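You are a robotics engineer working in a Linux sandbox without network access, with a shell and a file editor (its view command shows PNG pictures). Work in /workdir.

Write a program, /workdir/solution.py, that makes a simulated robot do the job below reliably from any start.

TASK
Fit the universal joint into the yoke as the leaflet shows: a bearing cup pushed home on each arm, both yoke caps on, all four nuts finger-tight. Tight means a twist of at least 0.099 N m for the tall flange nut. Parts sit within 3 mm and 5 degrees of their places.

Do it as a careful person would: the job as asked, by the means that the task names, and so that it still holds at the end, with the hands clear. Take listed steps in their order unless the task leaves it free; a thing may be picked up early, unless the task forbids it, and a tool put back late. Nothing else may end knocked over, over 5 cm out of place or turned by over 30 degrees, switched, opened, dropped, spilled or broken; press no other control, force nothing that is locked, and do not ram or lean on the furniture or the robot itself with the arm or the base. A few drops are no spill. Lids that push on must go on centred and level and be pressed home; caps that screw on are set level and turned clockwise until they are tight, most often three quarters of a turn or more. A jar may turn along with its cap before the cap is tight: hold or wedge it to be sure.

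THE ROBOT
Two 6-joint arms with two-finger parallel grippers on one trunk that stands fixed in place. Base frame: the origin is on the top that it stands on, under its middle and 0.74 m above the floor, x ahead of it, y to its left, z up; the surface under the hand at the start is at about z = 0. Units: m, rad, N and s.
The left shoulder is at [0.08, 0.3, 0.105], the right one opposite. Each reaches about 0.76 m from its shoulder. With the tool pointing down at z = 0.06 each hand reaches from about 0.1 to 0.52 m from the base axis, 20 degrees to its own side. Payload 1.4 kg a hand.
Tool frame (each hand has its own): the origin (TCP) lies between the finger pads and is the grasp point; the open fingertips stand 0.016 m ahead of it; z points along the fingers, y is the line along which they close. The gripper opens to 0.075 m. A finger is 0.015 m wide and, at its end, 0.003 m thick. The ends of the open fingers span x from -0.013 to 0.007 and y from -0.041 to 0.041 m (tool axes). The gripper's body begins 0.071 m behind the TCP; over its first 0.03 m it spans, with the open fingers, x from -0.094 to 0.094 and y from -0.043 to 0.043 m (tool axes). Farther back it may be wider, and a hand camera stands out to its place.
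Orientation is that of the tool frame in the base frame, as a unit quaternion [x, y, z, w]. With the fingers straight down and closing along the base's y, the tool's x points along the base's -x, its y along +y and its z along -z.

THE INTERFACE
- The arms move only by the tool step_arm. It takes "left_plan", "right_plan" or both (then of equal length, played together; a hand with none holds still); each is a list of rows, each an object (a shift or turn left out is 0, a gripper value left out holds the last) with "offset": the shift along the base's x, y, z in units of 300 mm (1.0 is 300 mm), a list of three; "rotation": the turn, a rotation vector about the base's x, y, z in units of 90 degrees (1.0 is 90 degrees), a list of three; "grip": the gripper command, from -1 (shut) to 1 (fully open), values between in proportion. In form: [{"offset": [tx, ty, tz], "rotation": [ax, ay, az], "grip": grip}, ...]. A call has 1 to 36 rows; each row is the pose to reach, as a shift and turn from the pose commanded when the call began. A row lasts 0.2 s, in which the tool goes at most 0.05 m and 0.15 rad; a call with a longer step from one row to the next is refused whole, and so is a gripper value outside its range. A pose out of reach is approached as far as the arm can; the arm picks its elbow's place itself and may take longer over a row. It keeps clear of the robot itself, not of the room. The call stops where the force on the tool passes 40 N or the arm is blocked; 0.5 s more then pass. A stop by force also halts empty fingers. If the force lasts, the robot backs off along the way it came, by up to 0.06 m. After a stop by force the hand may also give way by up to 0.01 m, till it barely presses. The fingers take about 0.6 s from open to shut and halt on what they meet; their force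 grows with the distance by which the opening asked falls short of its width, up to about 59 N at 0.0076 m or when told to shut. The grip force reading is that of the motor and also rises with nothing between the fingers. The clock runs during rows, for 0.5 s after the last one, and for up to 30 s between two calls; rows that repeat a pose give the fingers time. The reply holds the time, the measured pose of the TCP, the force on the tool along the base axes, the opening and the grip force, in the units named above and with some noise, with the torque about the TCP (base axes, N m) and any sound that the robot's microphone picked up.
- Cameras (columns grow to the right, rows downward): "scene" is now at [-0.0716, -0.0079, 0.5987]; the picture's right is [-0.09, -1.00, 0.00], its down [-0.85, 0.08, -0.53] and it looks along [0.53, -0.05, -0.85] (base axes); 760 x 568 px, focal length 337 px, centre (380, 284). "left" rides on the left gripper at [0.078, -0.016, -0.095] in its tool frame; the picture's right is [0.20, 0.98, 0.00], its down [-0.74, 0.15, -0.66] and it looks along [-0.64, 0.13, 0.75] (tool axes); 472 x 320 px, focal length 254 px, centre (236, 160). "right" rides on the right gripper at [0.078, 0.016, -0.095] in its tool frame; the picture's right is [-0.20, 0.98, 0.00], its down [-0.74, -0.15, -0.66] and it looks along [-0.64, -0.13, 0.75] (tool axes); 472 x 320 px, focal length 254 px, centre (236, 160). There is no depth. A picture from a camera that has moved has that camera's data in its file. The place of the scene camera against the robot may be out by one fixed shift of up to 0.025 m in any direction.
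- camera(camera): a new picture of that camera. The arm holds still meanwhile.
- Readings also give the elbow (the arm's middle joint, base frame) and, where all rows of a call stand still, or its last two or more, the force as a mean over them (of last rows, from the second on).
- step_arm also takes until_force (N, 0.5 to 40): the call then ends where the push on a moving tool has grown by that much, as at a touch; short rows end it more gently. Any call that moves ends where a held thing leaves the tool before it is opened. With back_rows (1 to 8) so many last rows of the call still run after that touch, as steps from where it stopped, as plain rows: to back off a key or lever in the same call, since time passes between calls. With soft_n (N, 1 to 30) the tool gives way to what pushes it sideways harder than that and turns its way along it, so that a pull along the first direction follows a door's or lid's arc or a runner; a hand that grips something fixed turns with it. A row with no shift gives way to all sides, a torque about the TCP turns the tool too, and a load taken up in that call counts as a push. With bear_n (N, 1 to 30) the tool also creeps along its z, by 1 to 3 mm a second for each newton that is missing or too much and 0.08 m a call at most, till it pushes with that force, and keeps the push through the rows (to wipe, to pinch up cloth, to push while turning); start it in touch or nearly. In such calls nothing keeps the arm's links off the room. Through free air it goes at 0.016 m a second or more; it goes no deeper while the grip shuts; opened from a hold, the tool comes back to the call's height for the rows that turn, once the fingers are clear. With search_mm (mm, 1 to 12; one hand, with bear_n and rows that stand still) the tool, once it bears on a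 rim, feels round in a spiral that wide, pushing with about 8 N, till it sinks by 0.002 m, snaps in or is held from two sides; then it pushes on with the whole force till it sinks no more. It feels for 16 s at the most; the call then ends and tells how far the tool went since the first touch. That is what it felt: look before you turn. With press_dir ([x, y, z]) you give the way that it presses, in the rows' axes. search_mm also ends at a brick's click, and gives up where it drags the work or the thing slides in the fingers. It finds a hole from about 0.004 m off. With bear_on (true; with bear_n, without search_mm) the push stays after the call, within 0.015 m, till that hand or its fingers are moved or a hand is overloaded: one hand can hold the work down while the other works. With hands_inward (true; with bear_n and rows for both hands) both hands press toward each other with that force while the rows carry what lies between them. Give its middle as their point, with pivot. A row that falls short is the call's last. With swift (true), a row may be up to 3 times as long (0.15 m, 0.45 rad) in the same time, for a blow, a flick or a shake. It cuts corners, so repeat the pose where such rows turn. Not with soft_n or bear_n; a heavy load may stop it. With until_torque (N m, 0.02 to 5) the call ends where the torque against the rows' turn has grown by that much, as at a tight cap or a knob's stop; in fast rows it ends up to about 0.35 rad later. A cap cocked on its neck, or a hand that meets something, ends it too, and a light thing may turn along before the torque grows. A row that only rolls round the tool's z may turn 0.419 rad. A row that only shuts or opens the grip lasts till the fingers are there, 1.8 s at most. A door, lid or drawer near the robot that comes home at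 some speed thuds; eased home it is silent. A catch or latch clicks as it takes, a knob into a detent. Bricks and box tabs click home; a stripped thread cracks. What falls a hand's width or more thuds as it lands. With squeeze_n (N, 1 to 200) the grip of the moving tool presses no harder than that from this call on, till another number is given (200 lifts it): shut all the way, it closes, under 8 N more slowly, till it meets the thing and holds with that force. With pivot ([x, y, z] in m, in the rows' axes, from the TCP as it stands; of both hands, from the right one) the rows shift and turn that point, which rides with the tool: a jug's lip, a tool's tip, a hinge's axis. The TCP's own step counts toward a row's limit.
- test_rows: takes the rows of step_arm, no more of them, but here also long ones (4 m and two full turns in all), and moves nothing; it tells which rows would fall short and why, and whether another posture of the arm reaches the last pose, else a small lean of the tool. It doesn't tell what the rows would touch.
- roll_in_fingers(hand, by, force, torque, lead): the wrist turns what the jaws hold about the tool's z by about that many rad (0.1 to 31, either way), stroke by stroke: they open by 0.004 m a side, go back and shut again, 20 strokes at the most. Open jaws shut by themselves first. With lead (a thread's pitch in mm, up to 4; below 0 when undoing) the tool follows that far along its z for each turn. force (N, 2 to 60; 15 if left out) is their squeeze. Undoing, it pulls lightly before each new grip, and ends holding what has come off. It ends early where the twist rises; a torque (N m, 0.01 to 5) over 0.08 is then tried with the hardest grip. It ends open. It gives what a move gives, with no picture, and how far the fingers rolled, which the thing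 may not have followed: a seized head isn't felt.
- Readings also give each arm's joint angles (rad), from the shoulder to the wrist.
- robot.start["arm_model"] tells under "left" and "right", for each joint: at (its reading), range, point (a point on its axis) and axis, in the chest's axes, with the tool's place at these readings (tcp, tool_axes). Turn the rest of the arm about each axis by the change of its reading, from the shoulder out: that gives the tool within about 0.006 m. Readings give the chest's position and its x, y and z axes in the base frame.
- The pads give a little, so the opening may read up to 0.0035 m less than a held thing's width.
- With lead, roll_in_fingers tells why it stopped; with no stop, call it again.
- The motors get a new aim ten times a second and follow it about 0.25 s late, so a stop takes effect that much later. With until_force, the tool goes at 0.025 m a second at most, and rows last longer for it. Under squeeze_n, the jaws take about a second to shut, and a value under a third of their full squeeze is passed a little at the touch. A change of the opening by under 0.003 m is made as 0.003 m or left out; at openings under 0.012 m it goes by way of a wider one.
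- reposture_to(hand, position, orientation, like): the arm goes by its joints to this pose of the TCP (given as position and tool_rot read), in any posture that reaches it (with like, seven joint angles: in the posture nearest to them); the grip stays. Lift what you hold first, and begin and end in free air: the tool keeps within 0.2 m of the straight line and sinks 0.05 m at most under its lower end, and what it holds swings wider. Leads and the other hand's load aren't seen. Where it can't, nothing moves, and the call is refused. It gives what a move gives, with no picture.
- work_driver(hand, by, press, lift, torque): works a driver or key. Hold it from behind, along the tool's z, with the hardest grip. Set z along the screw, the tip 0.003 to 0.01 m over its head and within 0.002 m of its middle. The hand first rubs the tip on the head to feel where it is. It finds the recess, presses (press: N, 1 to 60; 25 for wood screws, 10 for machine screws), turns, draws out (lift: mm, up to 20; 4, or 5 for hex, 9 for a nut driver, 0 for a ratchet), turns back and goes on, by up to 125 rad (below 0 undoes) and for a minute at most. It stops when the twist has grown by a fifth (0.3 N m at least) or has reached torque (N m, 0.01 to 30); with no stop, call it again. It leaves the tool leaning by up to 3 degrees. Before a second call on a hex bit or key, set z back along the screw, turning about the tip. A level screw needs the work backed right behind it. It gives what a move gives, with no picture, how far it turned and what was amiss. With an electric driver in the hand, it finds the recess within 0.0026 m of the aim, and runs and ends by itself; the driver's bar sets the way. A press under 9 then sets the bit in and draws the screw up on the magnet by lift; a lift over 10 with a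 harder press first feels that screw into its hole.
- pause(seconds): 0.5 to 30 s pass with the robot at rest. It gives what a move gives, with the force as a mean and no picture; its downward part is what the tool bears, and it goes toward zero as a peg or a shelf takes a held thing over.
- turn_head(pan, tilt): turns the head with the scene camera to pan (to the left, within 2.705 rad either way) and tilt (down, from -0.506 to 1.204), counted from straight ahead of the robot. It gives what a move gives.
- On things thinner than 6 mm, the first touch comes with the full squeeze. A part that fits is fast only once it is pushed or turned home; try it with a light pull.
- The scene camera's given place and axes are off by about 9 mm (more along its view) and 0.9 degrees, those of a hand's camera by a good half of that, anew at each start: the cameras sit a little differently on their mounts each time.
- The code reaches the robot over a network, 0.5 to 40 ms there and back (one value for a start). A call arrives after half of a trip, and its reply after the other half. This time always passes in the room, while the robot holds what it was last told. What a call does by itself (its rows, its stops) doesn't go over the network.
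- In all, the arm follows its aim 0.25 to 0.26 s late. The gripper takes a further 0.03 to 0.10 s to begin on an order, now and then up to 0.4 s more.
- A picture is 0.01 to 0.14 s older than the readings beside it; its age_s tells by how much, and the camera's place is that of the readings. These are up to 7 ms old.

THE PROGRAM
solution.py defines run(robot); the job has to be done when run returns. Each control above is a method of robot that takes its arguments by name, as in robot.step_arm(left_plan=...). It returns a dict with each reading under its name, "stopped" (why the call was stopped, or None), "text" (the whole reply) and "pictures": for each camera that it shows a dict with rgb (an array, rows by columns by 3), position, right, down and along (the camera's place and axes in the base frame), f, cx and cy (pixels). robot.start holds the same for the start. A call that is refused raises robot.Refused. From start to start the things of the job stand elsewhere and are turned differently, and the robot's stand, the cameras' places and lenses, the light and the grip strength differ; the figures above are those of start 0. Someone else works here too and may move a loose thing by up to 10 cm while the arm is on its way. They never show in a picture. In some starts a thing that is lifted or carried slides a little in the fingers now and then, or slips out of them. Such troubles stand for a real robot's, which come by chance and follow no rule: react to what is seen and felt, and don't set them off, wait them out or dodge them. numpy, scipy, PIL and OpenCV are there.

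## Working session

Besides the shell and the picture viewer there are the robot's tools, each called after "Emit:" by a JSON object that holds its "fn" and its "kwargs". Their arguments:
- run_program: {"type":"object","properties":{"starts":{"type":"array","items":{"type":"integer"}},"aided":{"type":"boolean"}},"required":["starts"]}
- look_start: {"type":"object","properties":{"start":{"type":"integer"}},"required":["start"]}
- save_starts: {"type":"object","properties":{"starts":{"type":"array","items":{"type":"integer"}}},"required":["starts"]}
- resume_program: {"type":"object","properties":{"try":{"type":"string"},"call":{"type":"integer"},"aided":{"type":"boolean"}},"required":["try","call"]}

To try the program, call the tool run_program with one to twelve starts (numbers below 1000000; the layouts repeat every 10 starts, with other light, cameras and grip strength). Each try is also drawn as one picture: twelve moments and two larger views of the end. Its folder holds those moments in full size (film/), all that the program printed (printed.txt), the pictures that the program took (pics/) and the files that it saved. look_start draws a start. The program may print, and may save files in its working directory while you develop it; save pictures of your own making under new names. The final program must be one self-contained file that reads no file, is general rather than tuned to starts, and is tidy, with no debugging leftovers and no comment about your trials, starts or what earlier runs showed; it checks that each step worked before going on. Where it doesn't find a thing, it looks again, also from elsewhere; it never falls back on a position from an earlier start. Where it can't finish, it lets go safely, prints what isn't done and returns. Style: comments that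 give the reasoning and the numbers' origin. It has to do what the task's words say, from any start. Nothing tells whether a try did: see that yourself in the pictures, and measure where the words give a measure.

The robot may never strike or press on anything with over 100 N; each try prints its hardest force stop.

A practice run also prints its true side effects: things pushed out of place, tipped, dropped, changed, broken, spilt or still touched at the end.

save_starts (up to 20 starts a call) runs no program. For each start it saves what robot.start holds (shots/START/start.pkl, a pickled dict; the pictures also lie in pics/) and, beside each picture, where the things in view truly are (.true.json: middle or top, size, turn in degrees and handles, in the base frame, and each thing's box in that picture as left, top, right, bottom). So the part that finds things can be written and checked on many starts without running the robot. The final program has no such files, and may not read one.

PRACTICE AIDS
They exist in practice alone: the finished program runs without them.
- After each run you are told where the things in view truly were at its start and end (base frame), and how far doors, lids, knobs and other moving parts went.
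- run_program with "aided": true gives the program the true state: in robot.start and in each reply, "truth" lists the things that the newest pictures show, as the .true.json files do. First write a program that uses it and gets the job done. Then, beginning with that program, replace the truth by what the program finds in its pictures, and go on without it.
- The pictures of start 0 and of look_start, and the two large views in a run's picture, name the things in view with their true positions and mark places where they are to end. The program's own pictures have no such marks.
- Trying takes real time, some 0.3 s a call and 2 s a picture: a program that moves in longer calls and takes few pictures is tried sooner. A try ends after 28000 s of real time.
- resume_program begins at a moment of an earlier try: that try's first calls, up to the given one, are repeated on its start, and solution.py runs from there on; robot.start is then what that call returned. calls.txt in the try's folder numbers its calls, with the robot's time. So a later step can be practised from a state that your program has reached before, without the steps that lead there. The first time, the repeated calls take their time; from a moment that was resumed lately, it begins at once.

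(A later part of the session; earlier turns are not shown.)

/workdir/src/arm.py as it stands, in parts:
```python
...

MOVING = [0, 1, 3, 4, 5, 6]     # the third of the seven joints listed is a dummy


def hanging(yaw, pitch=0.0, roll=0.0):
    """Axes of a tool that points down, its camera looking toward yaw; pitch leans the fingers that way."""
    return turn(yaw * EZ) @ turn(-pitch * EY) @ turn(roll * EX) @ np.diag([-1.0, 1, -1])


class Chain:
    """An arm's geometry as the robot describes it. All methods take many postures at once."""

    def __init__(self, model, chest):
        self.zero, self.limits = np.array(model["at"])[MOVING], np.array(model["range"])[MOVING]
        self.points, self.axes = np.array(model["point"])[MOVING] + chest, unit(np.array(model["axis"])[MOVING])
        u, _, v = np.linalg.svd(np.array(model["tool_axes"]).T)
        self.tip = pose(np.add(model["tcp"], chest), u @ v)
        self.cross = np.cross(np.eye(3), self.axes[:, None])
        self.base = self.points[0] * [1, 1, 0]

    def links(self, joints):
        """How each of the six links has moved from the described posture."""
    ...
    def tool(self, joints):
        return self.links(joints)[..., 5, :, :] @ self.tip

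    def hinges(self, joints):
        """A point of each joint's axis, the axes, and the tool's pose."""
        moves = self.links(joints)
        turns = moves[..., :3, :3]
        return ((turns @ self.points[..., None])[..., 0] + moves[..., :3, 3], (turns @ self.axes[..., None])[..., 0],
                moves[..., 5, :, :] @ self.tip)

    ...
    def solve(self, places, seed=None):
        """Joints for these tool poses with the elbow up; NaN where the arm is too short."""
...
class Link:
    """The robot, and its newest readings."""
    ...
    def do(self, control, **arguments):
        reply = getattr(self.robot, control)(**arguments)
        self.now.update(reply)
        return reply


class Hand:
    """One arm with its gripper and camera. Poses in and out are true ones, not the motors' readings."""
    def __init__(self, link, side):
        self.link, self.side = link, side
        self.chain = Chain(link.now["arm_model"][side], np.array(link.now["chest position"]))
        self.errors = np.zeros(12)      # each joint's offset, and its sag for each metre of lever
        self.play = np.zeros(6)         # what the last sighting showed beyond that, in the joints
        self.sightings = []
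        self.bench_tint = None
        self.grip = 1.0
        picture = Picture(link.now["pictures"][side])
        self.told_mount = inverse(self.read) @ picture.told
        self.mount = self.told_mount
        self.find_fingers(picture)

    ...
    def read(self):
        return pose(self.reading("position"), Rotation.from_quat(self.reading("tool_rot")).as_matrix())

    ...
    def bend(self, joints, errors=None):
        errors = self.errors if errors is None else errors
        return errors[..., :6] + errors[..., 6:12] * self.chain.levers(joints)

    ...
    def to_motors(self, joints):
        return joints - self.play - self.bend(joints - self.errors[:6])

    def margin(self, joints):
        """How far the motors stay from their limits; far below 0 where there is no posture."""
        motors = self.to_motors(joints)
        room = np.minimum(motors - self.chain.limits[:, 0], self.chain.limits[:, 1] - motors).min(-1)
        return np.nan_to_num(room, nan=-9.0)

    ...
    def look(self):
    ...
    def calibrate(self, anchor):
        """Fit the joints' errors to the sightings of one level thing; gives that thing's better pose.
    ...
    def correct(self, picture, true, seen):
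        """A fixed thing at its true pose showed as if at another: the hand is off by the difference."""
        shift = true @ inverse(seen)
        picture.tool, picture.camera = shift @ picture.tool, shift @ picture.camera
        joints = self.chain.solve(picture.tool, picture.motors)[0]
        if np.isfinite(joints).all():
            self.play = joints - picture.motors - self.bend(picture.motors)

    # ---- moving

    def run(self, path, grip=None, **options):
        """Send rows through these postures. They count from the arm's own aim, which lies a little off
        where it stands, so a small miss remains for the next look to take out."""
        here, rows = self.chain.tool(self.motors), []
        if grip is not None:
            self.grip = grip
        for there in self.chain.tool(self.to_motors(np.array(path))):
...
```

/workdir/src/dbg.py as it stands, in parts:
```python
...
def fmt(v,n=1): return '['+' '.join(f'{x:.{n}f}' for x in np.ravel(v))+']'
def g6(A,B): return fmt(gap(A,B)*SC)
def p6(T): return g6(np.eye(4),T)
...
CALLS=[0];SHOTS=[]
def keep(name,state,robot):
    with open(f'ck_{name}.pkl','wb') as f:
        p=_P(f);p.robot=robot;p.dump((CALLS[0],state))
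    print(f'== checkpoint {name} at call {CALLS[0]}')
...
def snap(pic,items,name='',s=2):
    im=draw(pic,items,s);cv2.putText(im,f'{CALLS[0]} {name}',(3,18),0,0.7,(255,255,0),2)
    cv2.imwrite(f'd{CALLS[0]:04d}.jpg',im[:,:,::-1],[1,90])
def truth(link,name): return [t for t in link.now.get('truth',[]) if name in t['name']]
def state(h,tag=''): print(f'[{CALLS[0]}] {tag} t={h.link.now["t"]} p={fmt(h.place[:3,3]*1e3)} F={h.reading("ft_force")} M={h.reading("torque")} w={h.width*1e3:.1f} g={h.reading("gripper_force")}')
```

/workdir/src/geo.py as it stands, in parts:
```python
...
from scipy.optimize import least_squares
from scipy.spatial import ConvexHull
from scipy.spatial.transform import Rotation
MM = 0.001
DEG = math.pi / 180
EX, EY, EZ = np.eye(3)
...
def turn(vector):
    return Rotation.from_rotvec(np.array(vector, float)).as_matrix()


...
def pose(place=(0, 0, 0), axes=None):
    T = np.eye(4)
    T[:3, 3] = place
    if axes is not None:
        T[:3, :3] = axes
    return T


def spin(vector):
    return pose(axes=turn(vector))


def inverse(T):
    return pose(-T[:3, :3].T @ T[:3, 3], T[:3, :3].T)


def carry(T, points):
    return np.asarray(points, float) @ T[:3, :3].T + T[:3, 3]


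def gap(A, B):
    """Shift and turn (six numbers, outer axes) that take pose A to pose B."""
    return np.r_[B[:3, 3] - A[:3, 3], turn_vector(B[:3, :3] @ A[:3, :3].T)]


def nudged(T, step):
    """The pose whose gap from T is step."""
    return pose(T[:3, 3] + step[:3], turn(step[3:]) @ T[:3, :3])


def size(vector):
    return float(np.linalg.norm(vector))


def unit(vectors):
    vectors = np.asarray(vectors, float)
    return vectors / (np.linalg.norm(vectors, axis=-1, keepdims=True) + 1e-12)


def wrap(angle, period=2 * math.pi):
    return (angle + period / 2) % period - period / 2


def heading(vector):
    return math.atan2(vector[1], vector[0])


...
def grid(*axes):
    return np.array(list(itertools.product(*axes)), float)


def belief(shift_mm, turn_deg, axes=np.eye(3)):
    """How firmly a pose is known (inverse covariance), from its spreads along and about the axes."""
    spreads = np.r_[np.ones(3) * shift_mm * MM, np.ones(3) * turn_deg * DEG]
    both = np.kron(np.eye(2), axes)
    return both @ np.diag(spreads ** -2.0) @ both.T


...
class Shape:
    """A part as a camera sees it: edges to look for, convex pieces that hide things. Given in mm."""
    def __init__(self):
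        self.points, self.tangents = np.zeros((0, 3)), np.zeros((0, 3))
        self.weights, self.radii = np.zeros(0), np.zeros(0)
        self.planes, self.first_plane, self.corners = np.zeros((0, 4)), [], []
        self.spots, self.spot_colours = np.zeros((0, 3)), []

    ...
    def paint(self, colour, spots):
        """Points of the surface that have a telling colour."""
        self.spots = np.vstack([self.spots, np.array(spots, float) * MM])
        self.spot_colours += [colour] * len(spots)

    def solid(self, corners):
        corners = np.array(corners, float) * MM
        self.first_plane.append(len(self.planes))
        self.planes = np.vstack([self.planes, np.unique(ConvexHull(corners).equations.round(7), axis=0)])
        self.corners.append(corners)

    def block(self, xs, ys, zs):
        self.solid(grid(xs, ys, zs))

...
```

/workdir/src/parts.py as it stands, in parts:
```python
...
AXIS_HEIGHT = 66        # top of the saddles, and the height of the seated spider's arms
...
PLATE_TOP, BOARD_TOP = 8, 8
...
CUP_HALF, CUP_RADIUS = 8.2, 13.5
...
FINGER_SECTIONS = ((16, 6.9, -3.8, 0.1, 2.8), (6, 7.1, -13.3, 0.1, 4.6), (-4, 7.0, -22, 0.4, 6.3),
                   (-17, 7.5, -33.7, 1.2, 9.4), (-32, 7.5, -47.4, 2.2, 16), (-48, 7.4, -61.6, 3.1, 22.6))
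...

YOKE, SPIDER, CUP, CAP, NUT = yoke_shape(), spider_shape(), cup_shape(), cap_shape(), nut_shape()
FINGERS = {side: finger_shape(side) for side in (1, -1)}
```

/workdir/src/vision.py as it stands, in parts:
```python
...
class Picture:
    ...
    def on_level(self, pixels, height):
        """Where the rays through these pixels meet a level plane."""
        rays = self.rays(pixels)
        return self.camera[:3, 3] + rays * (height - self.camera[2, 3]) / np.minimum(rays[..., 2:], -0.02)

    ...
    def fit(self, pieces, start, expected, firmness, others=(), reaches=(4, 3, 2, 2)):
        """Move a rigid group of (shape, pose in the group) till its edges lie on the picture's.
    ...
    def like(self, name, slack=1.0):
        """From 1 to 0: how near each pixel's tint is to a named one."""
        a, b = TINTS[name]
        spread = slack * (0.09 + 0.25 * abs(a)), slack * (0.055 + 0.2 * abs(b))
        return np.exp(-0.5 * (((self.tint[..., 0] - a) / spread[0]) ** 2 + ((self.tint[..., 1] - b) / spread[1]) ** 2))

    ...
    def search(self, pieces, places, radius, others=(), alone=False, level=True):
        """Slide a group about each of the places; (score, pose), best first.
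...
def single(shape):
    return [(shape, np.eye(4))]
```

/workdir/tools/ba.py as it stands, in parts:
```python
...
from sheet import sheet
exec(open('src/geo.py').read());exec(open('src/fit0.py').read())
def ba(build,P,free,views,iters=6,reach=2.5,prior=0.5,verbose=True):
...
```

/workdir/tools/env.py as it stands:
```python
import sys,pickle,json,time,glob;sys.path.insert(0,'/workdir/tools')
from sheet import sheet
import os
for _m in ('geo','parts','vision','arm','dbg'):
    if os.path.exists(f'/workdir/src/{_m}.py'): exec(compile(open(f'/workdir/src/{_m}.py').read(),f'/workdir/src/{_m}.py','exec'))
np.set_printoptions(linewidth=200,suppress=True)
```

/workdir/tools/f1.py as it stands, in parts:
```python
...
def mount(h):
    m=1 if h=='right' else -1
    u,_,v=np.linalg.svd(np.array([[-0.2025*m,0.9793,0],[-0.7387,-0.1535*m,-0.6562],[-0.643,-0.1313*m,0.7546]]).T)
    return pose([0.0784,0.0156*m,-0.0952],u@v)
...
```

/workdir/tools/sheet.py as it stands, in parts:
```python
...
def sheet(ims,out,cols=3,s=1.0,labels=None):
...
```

View /workdir/v/a.png

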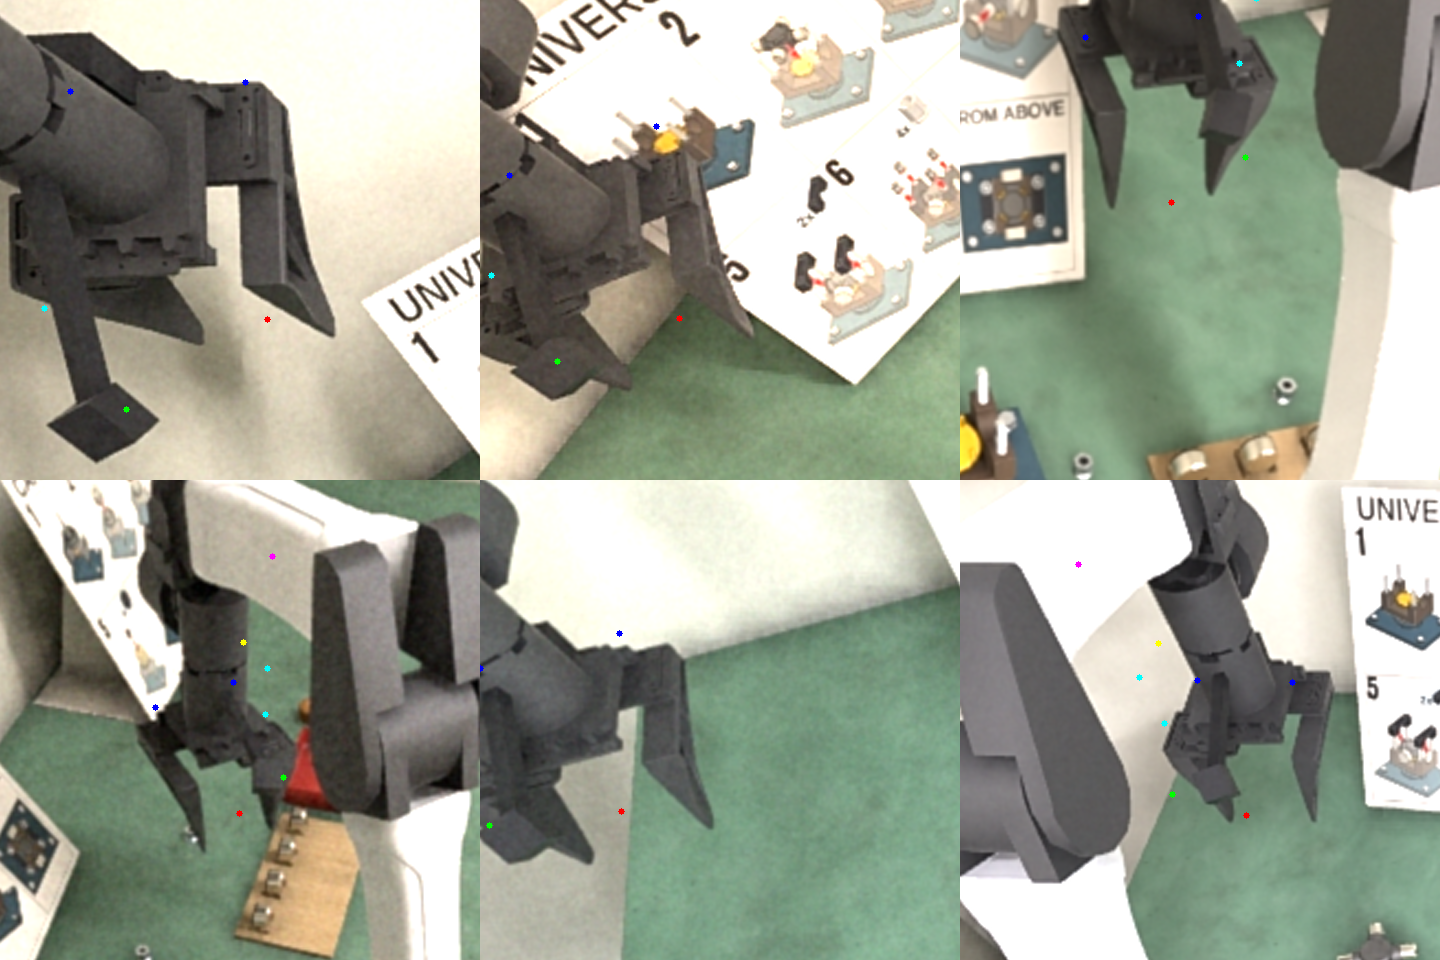

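```bash
cd /workdir && python3 - <<'EOF'
s=open('src/arm.py').read()
a=s.index("    # ---- moving")
s=s[:a]+'''    # ---- its own room

    def balls(self, joints, width=None, load=None):
        """Centres (for each posture) and radii of balls that stand for the fingers, a load, the hand and the arm."""
        points, _, tools = self.chain.hinges(np.reshape(joints, (-1, 6)))
        local = hand_balls(self.width if width is None else width, self.mount, load)
        centres = local[:, :3] @ tools[:, :3, :3].transpose(0, 2, 1) + tools[:, None, :3, 3]
        links = [points[:, k] + share * (points[:, k + 1] - points[:, k]) for k in (1, 2) for share in (0.4, 0.6, 0.8, 1)]
        return np.concatenate([centres, np.stack(links, 1)], 1), np.r_[local[:, 3], np.full(len(links), 0.045)]

    # ---- moving

    def run(self, path, grip=None, pressing=False, **options):
        """Send rows through these postures; gives why the call ended early, or None.

        Rows count from the arm's own aim, which lies a little off where it stands. In free air that
        lag is kept, so each move takes out the miss of the one before. While pressing it must not
        add up, so then the rows count from the posture that was last aimed at.
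        """
        here, rows = self.chain.tool(self.aim if pressing else self.motors), []
        motors = self.to_motors(np.array(path))
        if grip is not None:
            self.grip = grip
        for there in self.chain.tool(motors):
            step = gap(here, there)
            rows.append({"offset": (step[:3] / 0.3).tolist(), "rotation": (step[3:] / (math.pi / 2)).tolist(),
                         "grip": self.grip})
        reply = self.link.do("step_arm", **{self.side + "_plan": rows}, **options)
        ending = reply["stopped"] or ("out of reach" if "out of reach" in reply["text"] else None)
        self.aim = self.motors if ending else motors[-1]
        return ending

    def aimed(self, pressing):
        return self.aim + self.bend(self.aim) + self.play if pressing else self.joints

    def line(self, places, pace, start):
        """Postures, a row apart, on straight lines through the poses."""
        poses, last = [], self.chain.tool(start)
        for place in places:
            step = gap(last, place)
            count = max(1, math.ceil(size(step[:3]) / pace), math.ceil(size(step[3:]) / 0.12))
            poses += [nudged(last, step * (k + 1) / count) for k in range(count)]
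            last = place
        return self.chain.solve(poses, start)

    def glide(self, *places, pace=0.02, rest=1, pressing=False, **options):
        path = self.line(places, pace, self.aimed(pressing))
        if self.margin(path).min() < -0.02:
            raise Trouble("a straight move is out of reach")
        return self.run(list(path) + [path[-1]] * rest, pressing=pressing, **options)

    def still(self, rows=1, **options):
        return self.run([self.aimed(True)] * rows, pressing=True, **options)

    def open_to(self, width, **options):
        """The grip command runs from -1 to 1 over the 75 mm of the opening."""
        return self.still(2, grip=float(np.clip(width / 0.0375 - 1, -1, 1)), **options)


class Room:
    """What the arms must keep clear of."""

    def __init__(self, hands):
        self.hands = hands
        self.things = []        # (shape, pose)

    def clearance(self, hand, joints, width=None, load=None, things=None):
        """The least distance from anything, for each posture."""
        centres, radii = hand.balls(joints, width, load)
        room = centres[..., 2].copy()
        for shape, place in self.things if things is None else things:
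            near = np.linalg.norm(centres - place[:3, 3], axis=-1) - radii < shape.reach + 0.04
            if near.any():
                room[near] = np.minimum(room[near], shape.distance(carry(inverse(place), centres[near])))
        # Columns of the robot itself: the camera mast and the arms' feet.
        for foot, radius, top in [(np.zeros(3), 0.06, 0.05), (np.zeros(3), 0.04, 0.7)] + [
                (other.chain.base, 0.06, 0.15) for other in self.hands]:
            beside = np.linalg.norm((centres - foot)[..., :2], axis=-1) - radius
            distance = np.hypot(np.maximum(beside, 0), np.maximum(centres[..., 2] - top, 0))
            own = slice(None, -8) if foot is hand.chain.base else slice(None)
            room[:, own] = np.minimum(room, distance)[:, own]
        room = (room - radii).min(1)
        for other in self.hands:
            if other is not hand:
                theirs, their_radii = other.balls(other.joints)
                mine, big = radii > 0.01, their_radii > 0.01
                apart = np.linalg.norm(centres[:, mine, None] - theirs[0, big], axis=-1)
                room = np.minimum(room, (apart - radii[mine, None] - their_radii[big]).min((1, 2)) - 0.06)
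        return np.nan_to_num(room, nan=-1.0)

    def route(self, hand, goal, width=None, load=None, berth=0.016):
        """Postures close together, and their clearances, from where the hand is to the goal; or None.

        The shortest way through random postures near the straight one. A leg is only checked once a
        way uses it. Near the two ends it need not be clearer than they are.
        """
        start, chance = hand.joints, np.random.default_rng(0)
        ends = hand.chain.tool(np.array([start, goal]))[:, :3, 3]
        ends_clear = self.clearance(hand, [start, goal], width, load)

        def spare(joints):
            clear = self.clearance(hand, joints, width, load)
            away = np.linalg.norm(hand.chain.tool(joints)[:, None, :3, 3] - ends, axis=-1)
            return clear, clear - np.minimum(berth, (ends_clear - MM + 0.12 * away).min(1))

        shares = np.clip(chance.uniform(-0.5, 1.5, (400, 1)), 0, 1)
        noise = chance.normal(size=(400, 6)) * [0.12, 0.35, 0.35, 0.3, 0.1, 0.1] * chance.uniform(0.1, 1.3, (400, 1))
        nodes = start + shares * (goal - start) + noise
        nodes = nodes[hand.margin(nodes) > LIMIT_BERTH]
        nodes = np.vstack([start, goal, nodes[spare(nodes)[1] > 0][:120]])
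        marks = np.c_[nodes * [0.2, 0.15, 0.12, 0.08, 0.08, 0.05], hand.chain.tool(nodes)[:, :3, 3]]
        lengths = np.linalg.norm(marks[:, None] - marks, axis=-1)
        costs, legs = lengths * (1 + lengths) + 0.05, {}
        for _ in range(300):
            total, before = dijkstra(costs, indices=1, return_predecessors=True)
            if not np.isfinite(total[0]):
                break
            a, way = 0, []
            while a != 1:
                b = before[a]
                if (a, b) not in legs:
                    joints = np.linspace(nodes[a], nodes[b], 2 + int(lengths[a, b] / 0.008))[1:]
                    clear, room = spare(joints)
                    if room.min() < 0:
                        costs[a, b] = costs[b, a] = 0       # no leg
                        break
                    legs[a, b] = joints, clear
                way.append(legs[a, b])
                a = b
            else:
                return tuple(np.concatenate(column) for column in zip(*way))
        return None

    def travel(self, hand, goal, width=None, load=None):
        """Go to a posture round all that is in the way, slowly where it is near."""
        way = self.route(hand, goal, None if width is None else max(width, hand.width), load)
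        if way is None:
            raise Trouble("there is no clear way")
        joints, clear = way
        places, rows = hand.chain.tool(joints), []
        last = hand.place
        for k in range(len(joints) - 1):
            step = gap(last, places[k + 1])
            if size(step[:3]) > np.clip(clear[max(k - 3, 0):k + 5].min(), 0.012, 0.04) or size(step[3:]) > 0.125:
                rows.append(joints[k])
                last = places[k]
        rows += [goal, goal]
        grip = None if width is None else width / 0.0375 - 1
        for first in range(0, len(rows), 36):
            ending = hand.run(rows[first:first + 36], grip, pressing=first > 0)
            if ending:
                raise Trouble(ending)
'''
s=s.replace('''MOVING = [0, 1, 3, 4, 5, 6]     # the third of the seven joints listed is a dummy
''','''MOVING = [0, 1, 3, 4, 5, 6]     # the third of the seven joints listed is a dummy
LIMIT_BERTH = 0.05              # rad kept from a joint's end: the arm's aim lies about that far off


class Trouble(Exception):
    """A step did not go as planned."""


def hand_balls(width, mount, load=None):
    """The hand, and a load (shape, pose in the hand), as balls in the tool's frame: x, y, z, radius."""
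    skin = np.vstack([FINGER_SKIN + width / 2 * EY, (FINGER_SKIN + width / 2 * EY) * [1, -1, 1]])
    if load:
        skin = np.vstack([skin, carry(load[1], load[0].points[::max(1, len(load[0].points) // 50)])])
    camera, stalk = mount[:3, 3] - 0.009 * mount[:3, 2], np.array([-0.014, 0, -0.125])
    groups = [(skin, 0), (grid((-82, -44, -4), (-31, 0, 31), [-70]) * MM, 14),
              (grid((-62, -30, -2), np.array([-1, 1]) * (width / 2 / MM + 14), [-60]) * MM, 13),
              (grid([-44], [0], (-100, -135, -170, -205)) * MM, 36),
              (np.linspace(stalk, camera, 4)[1:3], 11), ([camera], 20)]
    return np.vstack([np.c_[points, np.full(len(points), radius * MM)] for points, radius in groups])
''')
s=s.replace('''        self.grip = 1.0
''','''        self.grip, self.aim = 1.0, self.motors
''')
open('src/arm.py','w').write(s)
s=open('src/geo.py').read()
s=s.replace("from scipy.spatial import ConvexHull","from scipy.sparse.csgraph import dijkstra\nfrom scipy.spatial import ConvexHull")
s=s.replace("self.planes, self.first_plane, self.corners = np.zeros((0, 4)), [], []","self.planes, self.first_plane, self.corners = np.zeros((0, 4)), [], np.zeros((0, 3))\n        self.reach = 0.0")
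s=s.replace("        self.corners.append(corners)\n","        self.corners = np.vstack([self.corners, corners])\n        self.reach = np.linalg.norm(self.corners, axis=1).max()\n")
open('src/geo.py','w').write(s)
s=open('src/parts.py').read()
s=s.replace('''YOKE, SPIDER,''','''def finger_skin():
    """Points on the outer side of the finger at +y, close enough that no stud fits between them."""
    sections = np.array(FINGER_SECTIONS, float)[::-1]
    points = []
    for z in (16, 12, 7, 1, -5, -11, -17, -24, -32, -40, -48):
        _, front, back, inner, outer = (np.interp(z, sections[:, 0], column) for column in sections.T)
        points += list(np.linspace((front, outer, z), (back, 0.4 * inner + 0.6 * outer, z), 2 + int((front - back) / 9)))
        points += [(front, inner, z), (back, inner, z)]
    return np.array(points) * MM


def board_shape():
    """The wooden board with its four cradles; the origin is on the bench under its middle."""
    s = Shape()
    s.block((-108, 108), (-58, 58), (0, BOARD_TOP))
    s.paint("wood", grid(np.linspace(-98, 98, 8), (-48, -20, 8), [BOARD_TOP]))
    for a in (1, -1):
        s.line((-108, a * 58, BOARD_TOP), (108, a * 58, BOARD_TOP), 30)
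        s.line((a * 108, -58, BOARD_TOP), (a * 108, 58, BOARD_TOP), 16)
    for x in CRADLES_X:
        s.block((x - 14, x + 14), (CRADLES_Y - 10, CRADLES_Y + 10), (BOARD_TOP, 15))
    return s


def leaflet_shape():
    """The leaflet on its stand, as a wedge. It faces -y; the origin is under its middle."""
    s = Shape()
    s.solid([(x, y, z) for x in (-210, 210) for y, z in ((-96, 0), (40, 265), (60, 265), (96, 0))])
    return s


CRADLES_X, CRADLES_Y = (-84, -28, 28, 84), 32
BOARD, LEAFLET, FINGER_SKIN = board_shape(), leaflet_shape(), finger_skin()
YOKE, SPIDER,''')
open('src/parts.py','w').write(s)
EOF
cat > src/xa.py <<'EOF'


def blobs(mask, least=4):
    count, _, stats, centres = cv2.connectedComponentsWithStats(mask.astype(np.uint8))
    return [(centres[k], stats[k, 4]) for k in range(1, count) if stats[k, 4] >= least]

def flat(xy, z, yaw): return pose([xy[0], xy[1], z], turn(yaw * EZ))
def yaw_of(T): return heading(T[:3, 0])
AX = pose(0.066 * EZ)

def find_yoke(pic):
    best = []
    for centre, area in blobs(pic.like('yellow', 1.3) > 0.4, 30):
        p = pic.on_level(centre, (AXIS_HEIGHT - 12) * MM)
        if size(p[:2]) > 0.9: continue
        best += pic.search(single(YOKE), [flat(p, 0, a * DEG) for a in range(-90, 90, 6)], 8)[:1]
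    best.sort(key=lambda r: -r[0])
    T = best[0][1]
    m = pic.fit(single(YOKE), T, T, belief([20, 20, 0.1], [0.1, 0.1, 10]))
    return m.place, best[0][0], m.share

def view(hand, target, yaw, pitch, dist, up):
    R = hanging(yaw * DEG, pitch * DEG)
    ray = hand.mount[:3, :3] @ unit([0, -math.tan(up * DEG), 1])
    return pose(target - R @ (hand.mount[:3, 3] + ray * dist), R)

def bearing(hand, p): return heading(np.asarray(p)[:3] - hand.chain.base)

def sight_yoke(hand, pic, Y, rough=False, others=(), extra=()):
    pieces = single(YOKE) + list(extra)
    start = Y
    if rough:
        res = pic.search(pieces, [pose(pic.camera[:3, 2] * d * MM) @ Y @ spin(a * DEG * EZ) for d in (-20, -10, 0, 10, 20) for a in (-6, 0, 6)], 70, others, level=False)
        ms = [pic.fit(pieces, T, Y, belief(20, 4), others, reaches=(10, 8, 6, 4, 3, 2, 2)) for _, T in res[:3]]
        return max(ms, key=lambda m: m.share)
    return pic.fit(pieces, start, Y, belief(3, 1), others, reaches=(7, 5, 3, 2, 2))

class S: pass

def go(s, T, width=None, load=None):
    h = s.h; q = h.chain.solve(T)[0]
    s.room.things = [(YOKE, s.Y)] + [(a, s.Y @ b) for a, b in s.fixed] + s.furniture + [(a, b) for a, b in s.loose]
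    print(f'[{CALLS[0]}] go margin {h.margin(q):.2f} clear {s.room.clearance(h, q, width, load)[0]*1e3:.1f}')
    if h.margin(q) < 0.02: raise Trouble('reach')
    s.room.travel(h, q, width, load)

def true_pose(t, s=None):
    T = flat(t['centre'], t['centre'][2], t['yaw'] * DEG)
    if 'cup' in t['name']: T = T @ spin(math.pi / 2 * EZ)
    if 'board' in t['name'] or 'leaflet' in t['name']: T[2, 3] = 0
    return T if s is None else s.shift @ T

def setup(robot, true_yoke):
    s = S(); s.link = Link(robot); s.h = h = Hand(s.link, 'right'); s.l = Hand(s.link, 'left')
    s.room = Room([s.h, s.l]); s.fixed = []; s.loose = []
    s.truth0 = robot.start['truth']
    pic = Picture(robot.start['pictures']['scene'])
    s.Y, score, share = find_yoke(pic); print('yoke', p6(s.Y), score, share)
    s.furniture = [(sh, true_pose(t)) for n, sh in (('board', BOARD), ('joint leaflet', LEAFLET)) for t in s.truth0 if n in t['name']]
    b = bearing(h, s.Y[:3, 3]) / DEG
    for k, (yaw, pitch, dist, up) in enumerate([(0, 25, 0.22, 18), (-45, 10, 0.2, 18), (-85, 20, 0.2, 20), (-40, 35, 0.19, 22), (0, 0, 0.18, 18), (0, 50, 0.27, 22), (45, 30, 0.2, 22), (95, 5, 0.19, 18)]):
        T = view(h, s.Y[:3, 3] + 0.06 * EZ, b + yaw, pitch, dist, up)
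        if h.margin(h.chain.solve(T))[0] < 0.05: continue
        go(s, T)
        pic = h.look()
        m = sight_yoke(h, pic, s.Y, rough=k < 3)
        print(k, 'share', round(m.share, 2), m.count, g6(s.Y @ AX, m.place @ AX))
        snap(pic, [(YOKE, m.place)], 'cal')
        if m.share > 0.55:
            h.sightings.append((pic.motors, inverse(pic.tool) @ m.place))
            s.Y = h.calibrate(s.Y)
    print('errors', fmt(h.errors / DEG), 'Y', p6(s.Y))
    s.shift = pose(np.r_[s.Y[:2, 3] - true_yoke, 0])
    s.furniture = [(a, s.shift @ b) for a, b in s.furniture]
    s.loose = [(sh, true_pose(t, s)) for n, sh in (('spider', SPIDER), ('cup', CUP), ('cap', CAP), ('nut', NUT)) for t in s.truth0 if n in t['name']]
    return s

def take(s, shape, k=0):
    i = [i for i, (a, b) in enumerate(s.loose) if a is shape][k]
    return s.loose.pop(i)[1]

def locate(h, shape, T, radius=40, yaws=(0,), others=(), spread=None):
    pic = h.look()
    res = pic.search(single(shape), [pose(T[:3, 3], turn(a * DEG * EZ) @ T[:3, :3]) for a in yaws], radius, others)
    m = pic.fit(single(shape), res[0][1], res[0][1], belief([5, 5, 0.5], [0.4, 0.4, 10]) if spread is None else spread, others)
    print(f'[{CALLS[0]}] locate score {res[0][0]:.2f} share {m.share:.2f} n {m.count}', g6(T, m.place))
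    snap(pic, [(shape, m.place)], 'locate')
    return m.place

def held(h, pic, shape, G, others=()):
    T = pic.tool @ G
    m = pic.fit(single(shape), T, T, belief([2, 0.5, 2], [3, 6, 3], pic.tool[:3, :3]), others, reaches=(6, 4, 3, 2, 2))
    G2 = inverse(pic.tool) @ m.place
    return G2, m

def both(s, shape=None, G=None, tag=''):
    h = s.h; pic = h.look()
    m = sight_yoke(h, pic, s.Y, others=[(shape, pic.tool @ G)] if shape else (), extra=s.fixed)
    g = g6(s.Y @ AX, m.place @ AX)
    if m.share > 0.4: h.correct(pic, s.Y, m.place)
    items = [(YOKE, s.Y)] + [(a, s.Y @ b) for a, b in s.fixed]
    txt = ''
    if shape:
        G2, m2 = held(h, pic, shape, G, items)
        txt = f'held {m2.share:.2f} n {m2.count} {g6(G, G2)}'
        G = G2; items.append((shape, pic.tool @ G))
    print(f'[{CALLS[0]}] {tag} yoke {m.share:.2f} n {m.count} {g} {txt}')
    snap(pic, items, tag)
    return G

def seat_spider(s):
    h = s.h; link = s.link
    P = take(s, SPIDER)
    b = bearing(h, P[:3, 3])
    yaw = b + wrap(yaw_of(P) + math.pi / 4 - b, math.pi / 2)
    A = inverse(P) @ pose(P[:3, 3] + (16 + 1) * MM * EZ - 1.5 * MM * hanging(yaw)[:, 0], hanging(yaw))
    go(s, pose(0.04 * EZ) @ P @ A, 0.05)
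    P = locate(h, SPIDER, P, 40, (-4, 0, 4))
    h.glide(pose(0.015 * EZ) @ P @ A, rest=2)
    P = locate(h, SPIDER, P, 10)
    h.glide(P @ A, rest=2)
    h.open_to(0, squeeze_n=30)
    G = inverse(h.place) @ P
    h.glide(pose(0.03 * EZ) @ h.place)
    pic = h.look(); G, m = held(h, pic, SPIDER, G)
    by = bearing(h, s.Y[:3, 3])
    seats = [s.Y @ pose(0.066 * EZ, turn(k * math.pi / 2 * EZ)) for k in range(4)]
    seat = min(seats, key=lambda T: abs(wrap(heading(-(T @ inverse(G))[:3, 0]) - by)))
    go(s, pose(0.05 * EZ) @ seat @ inverse(G), load=(SPIDER, G))
    G = both(s, SPIDER, G, tag='over')
    for z in (30, 18, 18, 3, -2):
        h.glide(pose(z * MM * EZ) @ seat @ inverse(G), rest=2, pace=0.01)
        G = both(s, SPIDER, G, tag=f'z{z}')
    h.open_to(0.046)
    h.glide(pose(0.05 * EZ) @ h.place)
    s.fixed = [(SPIDER, AX)]
    both(s, tag='done'); print(truth(link, 'spider'))

def near(s, name, p):
    ts = truth(s.link, name)
    if not ts: return None
    t = min(ts, key=lambda t: size(carry(s.shift, t['centre']) - p[:3]))
    return fmt(carry(inverse(s.Y) @ s.shift, t['centre']) * 1e3, 0), t['yaw'], t['tilt']

def cup_grasp(pitch, inside=False, overlap=6.5, below=4.5):
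    """tool pose in the cup's frame"""
    R = hanging(math.pi if inside else 0, pitch * DEG)
    tips = np.array([[6.9, 0, 16], [-3.8, 0, 16]]) @ R.T
    return pose(np.array([-CUP_HALF + overlap - tips[:, 0].max(), 0, -below - tips[:, 2].min()]) * MM, R)

def grab_cup(s, C, A):
    h = s.h
    go(s, pose(0.04 * EZ) @ C @ A, 0.042)
    C = locate(h, CUP, C, 40, (0,))
    h.glide(pose(0.018 * EZ) @ C @ A, rest=2)
    C = locate(h, CUP, C, 12, (0,))
    h.glide(C @ A, rest=2, pace=0.01)
    C = locate(h, CUP, C, 6, (0,))
    print('miss', g6(C @ A, h.place))
    h.glide(C @ A, rest=2, pace=0.01)
    print('miss', g6(C @ A, h.place))
    h.open_to(0, squeeze_n=35); state(h, 'closed')
    G = inverse(h.place) @ C
    h.glide(pose(0.03 * EZ) @ h.place); state(h, 'lifted')
    pic = h.look(); G, m = held(h, pic, CUP, G); snap(pic, [(CUP, pic.tool @ G)], 'held'); print(m.share, g6(inverse(A), G))
    return G
EOF
cat > src/xb.py <<'EOF'
def run(robot):
    s = setup(robot, [0.274, -0.145]); h = s.h; link = s.link
    seat_spider(s)
    keep('spider', s, robot)
    A = cup_grasp(22)
    G = grab_cup(s, take(s, CUP), A)
    seat = s.Y @ pose([32.2 * MM, 0, 0.066], turn(math.pi * EZ))
    out = lambda d, up=0.4: seat @ pose([-d * MM, 0, up * MM]) @ inverse(G)
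    go(s, out(35), load=(CUP, G))
    G = both(s, CUP, G, tag=f'front')
    for d in (24, 20, 20):
        h.glide(out(d), rest=2, pace=0.01)
        G = both(s, CUP, G, tag=f'd{d}')
        print('   miss', g6(np.eye(4), inverse(seat) @ h.place @ G), near(s, 'cup', seat[:3, 3]))
    s.G, s.seat = G, seat
    keep('front', s, robot)
    for d in (13, 10, 8, 6, 3):
        h.glide(out(d), rest=2, pace=0.003, pressing=d < 13); state(h)
        G2 = both(s, CUP, G, tag=f'd{d}')
        print('   miss', g6(np.eye(4), inverse(seat) @ h.place @ G2), near(s, 'cup', seat[:3, 3]), near(s, 'spider', seat[:3, 3]))
    s.G = G2
    keep('on', s, robot)
EOF
cat > tools/x.sh <<'EOF'
cd /workdir; tools/mk.sh src/geo.py src/parts.py src/vision.py src/arm.py src/dbg.py src/xa.py src/xb.py
EOF
bash tools/x.sh; cat > tools/t3.py <<'EOF'
exec(open('tools/env.py').read());exec(open('src/xa.py').read())
class R: pass
r=R();r.start=pickle.load(open(f'shots/9/start.pkl','rb'))
L=Link(r);h=Hand(L,'right');l=Hand(L,'left');room=Room([h,l])
room.things=[(YOKE,flat([.274,-.145],0,0)),(LEAFLET,flat([.589,-.161],0,-83*DEG)),(BOARD,flat([.28,-.376],0,-86*DEG))]
print(len(hand_balls(0.05,h.mount)))
for T in (pose([.357,-.038,.05],hanging(0.7)),pose([.132,-.164,.03],hanging(1.7)),pose([.40,.05,.03],hanging(0))):
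    q=h.chain.solve(T)[0];t=time.time();w=room.route(h,q)
    print(h.margin(q),room.clearance(h,[h.joints,q]),time.time()-t,None if w is None else (len(w[0]),w[1].min(),h.chain.tool(w[0])[:,2,3].max()))
EOF
python3 tools/t3.py
```

```text
190
0.27711983430356657 [0.10068939 0.03182106] 0.06216144561767578 (40, np.float64(0.026936466812142516), np.float64(0.13004054525710065))
0.5740989190847807 [0.10068939 0.00539913] 1.5671792030334473 (67, np.float64(0.00539912786248652), np.float64(0.13824446453071548))
-9.0 [ 0.10068939 -1.        ] 0.004446506500244141 None
```

Emit:
{"fn": "run_program", "kwargs": {"starts": [9], "aided": true}}

```text
start 9: the program crashed; ended at 14 s after 9 calls; force stops 0; side effects: none; picture: runs/011_start9/film.png
truly, at the start (base frame, m): new joint spider middle [0.357, -0.038, 0.012], turned 80.0 degrees; bearing cup middle [0.305, -0.289, 0.022], turned -86.0 degrees; bearing cup middle [0.309, -0.345, 0.022], turned -86.0 degrees; bearing cup middle [0.314, -0.401, 0.022], turned -86.0 degrees; yoke cap middle [0.409, 0.051, 0.01], turned 40.0 degrees; yoke cap middle [0.182, 0.176, 0.01], turned 135.0 degrees; tall flange nut middle [0.199, -0.201, 0.007], turned -51.0 degrees; tall flange nut middle [0.132, -0.164, 0.007], turned 67.0 degrees; tall flange nut middle [0.352, -0.221, 0.007], turned -88.0 degrees; joint parts board middle [0.28, -0.376, 0.008], turned -86.0 degrees; universal joint leaflet middle [0.589, -0.161, 0.133], turned -83.0 degrees; scrap tray middle [0.275, -0.61, 0.015], turned -90.0 degrees
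truly, at the end (base frame, m): new joint spider middle [0.357, -0.038, 0.012], turned 80.0 degrees; bearing cup middle [0.305, -0.289, 0.022], turned -86.0 degrees; yoke cap middle [0.409, 0.051, 0.01], turned 40.0 degrees; yoke cap middle [0.182, 0.176, 0.01], turned 135.0 degrees; tall flange nut middle [0.199, -0.201, 0.007], turned -51.0 degrees; tall flange nut middle [0.155, -0.44, 0.007], turned 170.0 degrees; tall flange nut middle [0.132, -0.164, 0.007], turned 67.0 degrees; tall flange nut middle [0.352, -0.221, 0.007], turned -88.0 degrees; joint parts board middle [0.28, -0.376, 0.008], turned -86.0 degrees; universal joint leaflet middle [0.589, -0.161, 0.133], turned -83.0 degrees
yoke [259.6 -157.7 0.0 -0.1 -0.0 -89.9] 0.35019439458847046 0.710721082681328
[0] go margin 0.40 clear 45.1
0 share 0.92 432 [13.9 2.5 -11.0 -1.8 3.0 0.6]
[2] go margin 0.21 clear 35.9
1 share 0.91 453 [-1.4 0.0 6.8 -0.1 0.3 -0.2]
[4] go margin 0.48 clear 26.6
3 share 0.93 388 [0.2 1.0 0.4 -0.3 -0.1 -0.0]
[6] go margin 0.12 clear 19.7
4 share 0.9 456 [-1.1 -0.8 0.0 0.4 0.4 -0.0]
[8] go margin 0.39 clear -10.7
   [9] step_arm None ["right hand out of reach, approached as far as the arm can: row 9 (row 9: the arm would meet the robot's body; short by 0.005 m and 0.035 rad)"]
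Traceback (most recent call last):
  File "solution.py", line 1149, in run
    s = setup(robot, [0.274, -0.145]); h = s.h; link = s.link
  File "solution.py", line 1045, in setup
    go(s, T)
    ~~^^^^^^
  File "solution.py", line 1026, in go
    s.room.travel(h, q, width, load)
    ~~~~~~~~~~~~~^^^^^^^^^^^^^^^^^^^
  File "solution.py", line 927, in travel
    raise Trouble(ending)
<run_path>.Trouble: out of reach
```

```bash
cd /workdir && sed -i 's/if h.margin(h.chain.solve(T))\[0\] < 0.05: continue/if h.margin(h.chain.solve(T))[0] < 0.05 or s.room.clearance(h, h.chain.solve(T))[0] < 0.005: continue/' src/xa.py && bash tools/x.sh
```

```text
(no output)
```

Emit:
{"fn": "run_program", "kwargs": {"starts": [9], "aided": true}}

```text
start 9: the program ran to its end; ended at 66 s after 63 calls; force stops 0; side effects: uj cup0 is still touched; picture: runs/012_start9/film.png
truly, at the start (base frame, m): new joint spider middle [0.357, -0.038, 0.012], turned 80.0 degrees; bearing cup middle [0.305, -0.289, 0.022], turned -86.0 degrees; bearing cup middle [0.309, -0.345, 0.022], turned -86.0 degrees; bearing cup middle [0.314, -0.401, 0.022], turned -86.0 degrees; yoke cap middle [0.409, 0.051, 0.01], turned 40.0 degrees; yoke cap middle [0.182, 0.176, 0.01], turned 135.0 degrees; tall flange nut middle [0.199, -0.201, 0.007], turned -51.0 degrees; tall flange nut middle [0.132, -0.164, 0.007], turned 67.0 degrees; tall flange nut middle [0.352, -0.221, 0.007], turned -88.0 degrees; joint parts board middle [0.28, -0.376, 0.008], turned -86.0 degrees; universal joint leaflet middle [0.589, -0.161, 0.133], turned -83.0 degrees; scrap tray middle [0.275, -0.61, 0.015], turned -90.0 degrees
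truly, at the end (base frame, m): new joint spider middle [0.275, -0.145, 0.066], turned 90.0 degrees; bearing cup middle [0.274, -0.195, 0.067], turned 4.0 degrees; bearing cup middle [0.309, -0.345, 0.022], turned -86.0 degrees; bearing cup middle [0.314, -0.401, 0.022], turned -86.0 degrees; bearing cup middle [0.318, -0.457, 0.022], turned -86.0 degrees; yoke cap middle [0.409, 0.051, 0.01], turned 40.0 degrees; yoke cap middle [0.182, 0.176, 0.01], turned 135.0 degrees; tall flange nut middle [0.199, -0.201, 0.007], turned -51.0 degrees; tall flange nut middle [0.132, -0.164, 0.007], turned 67.0 degrees; tall flange nut middle [0.352, -0.221, 0.007], turned -88.0 degrees; joint parts board middle [0.28, -0.376, 0.008], turned -86.0 degrees; universal joint leaflet middle [0.589, -0.161, 0.133], turned -83.0 degrees; scrap tray middle [0.275, -0.61, 0.015], turned -90.0 degrees
74 n 87 [-1.1 -0.3 -0.4 0.0 -0.1 5.2]
[39] locate score 0.17 share 0.65 n 86 [-0.5 -0.4 -0.3 0.0 -0.0 -2.4]
[41] locate score 0.23 share 0.81 n 85 [2.3 1.1 -0.8 -0.0 0.2 -2.8]
miss [-3.3 -0.1 0.8 0.3 -0.2 3.3]
miss [-0.6 -0.4 -1.4 0.0 0.4 -0.0]
[43] closed t=50.2 p=[311.0 -291.1 31.7] F=[-2.8, -0.3, 0.6] M=[-0.01, -0.06, -0.04] w=27.2 g=33.5
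[44] lifted t=51.3 p=[311.3 -291.8 60.7] F=[-0.9, 0.2, -1.9] M=[0.0, 0.02, -0.03] w=26.0 g=28.0
0.896551724137931 [-0.6 0.0 -0.2 0.8 0.2 1.4]
[45] go margin 0.40 clear 16.8
[47] front yoke 0.88 n 222 [1.4 1.0 -1.0 -0.3 -0.0 -0.3] held 0.91 n 56 [0.4 -0.1 -0.6 0.6 -1.8 1.6]
[49] d24 yoke 0.86 n 220 [-0.4 0.6 -0.2 0.2 -0.2 -0.0] held 0.88 n 56 [-0.0 0.1 -0.1 -0.0 -0.1 -0.1]
   miss [-23.3 0.6 0.6 0.4 -0.4 0.7] ('[56 0 67]', 4.0, 89)
[51] d20 yoke 0.90 n 204 [0.2 -0.1 0.2 0.1 -0.0 -0.1] held 0.91 n 56 [-0.1 -0.1 0.2 0.1 0.0 0.3]
   miss [-20.1 -0.0 0.4 0.3 0.2 -0.4] ('[53 1 67]', 3.0, 89)
[53] d20 yoke 0.85 n 204 [0.7 -0.7 0.2 0.3 -0.0 -0.2] held 0.88 n 57 [0.0 -0.0 -0.0 -0.0 -0.1 -0.0]
   miss [-19.7 0.0 1.5 -0.1 0.2 -0.2] ('[53 1 68]', 3.0, 89)
== checkpoint front at call 53
[54]  t=60.7 p=[289.6 -203.4 79.1] F=[-1.8, -1.6, -0.6] M=[0.06, 0.01, 0.04] w=26.0 g=28.3
[55] d13 yoke 0.87 n 207 [-0.7 1.0 -0.0 0.1 0.0 0.2] held 0.88 n 56 [-0.1 0.0 0.2 -0.1 0.2 -0.2]
   miss [-15.4 0.4 0.4 -0.2 0.9 0.2] ('[49 0 67]', 3.0, 88) ('[0 1 66]', 90.0, 0)
[56]  t=62.1 p=[289.6 -203.9 78.8] F=[-1.8, -5.5, 1.1] M=[0.18, 0.0, 0.08] w=26.0 g=27.5
[57] d10 yoke 0.85 n 206 [-0.3 0.5 -0.2 -0.3 0.0 0.0] held 0.93 n 56 [0.0 -0.0 -0.1 0.0 -0.5 0.1]
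   miss [-15.8 0.5 0.0 -0.3 0.8 -0.1] ('[49 0 66]', 3.0, 88) ('[0 1 66]', 90.0, 0)
[58]  t=63.4 p=[289.9 -204.6 79.3] F=[-1.6, -6.2, 2.7] M=[0.33, 0.05, 0.13] w=26.0 g=27.7
[59] d8 yoke 0.85 n 214 [-0.1 0.1 0.1 0.1 0.1 0.1] held 0.93 n 56 [0.0 0.0 -0.1 0.0 -0.4 0.0]
   miss [-16.2 0.4 0.3 -0.6 2.1 0.1] ('[49 0 67]', 3.0, 87) ('[0 1 66]', 90.0, 0)
[60]  t=64.6 p=[289.9 -204.5 79.3] F=[-1.9, -7.7, 2.3] M=[0.3, 0.06, 0.12] w=26.0 g=28.1
[61] d6 yoke 0.84 n 213 [-0.0 0.2 -0.0 -0.0 0.1 0.0] held 0.93 n 56 [-0.0 -0.0 -0.0 0.0 -0.4 0.1]
   miss [-16.3 0.5 0.2 -0.4 2.4 0.0] ('[49 0 67]', 4.0, 86) ('[0 1 66]', 90.0, 0)
[62]  t=66.0 p=[289.9 -204.5 79.8] F=[-1.1, -9.0, 3.6] M=[0.45, 0.13, 0.15] w=26.0 g=27.7
[63] d3 yoke 0.85 n 221 [-0.0 0.4 0.2 0.0 0.0 -0.0] held 0.91 n 57 [-0.0 0.0 -0.0 0.0 -0.1 0.0]
   miss [-16.7 0.4 0.4 -0.6 3.6 0.3] ('[50 0 67]', 4.0, 85) ('[0 1 66]', 90.0, 0)
== checkpoint on at call 63
```

```bash
cd /workdir && python3 - <<'EOF'
import cv2,sys
sys.path.insert(0,'tools');from sheet import sheet
ims=[]
for f,c in (('runs/012_start9/pics/037_right.png',(130,40,330,180)),('runs/012_start9/pics/041_right.png',(130,90,330,230)),('runs/012_start9/pics/045_right.png',(90,80,290,220)),('runs/012_start9/pics/063_right.png',(140,90,340,230))):
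    i=cv2.imread(f)[:,:,::-1];ims.append(i[c[1]:c[3],c[0]:c[2]])
sheet(ims,'v/a.png',2,3.5)
EOF
```

```text
[ WARN:0@0.007] global loadsave.cpp:275 findDecoder imread_('runs/012_start9/pics/037_right.png'): can't open/read file: check file path/integrity
Traceback (most recent call last):
  File "<stdin>", line 5, in <module>
TypeError: 'NoneType' object is not subscriptable
```

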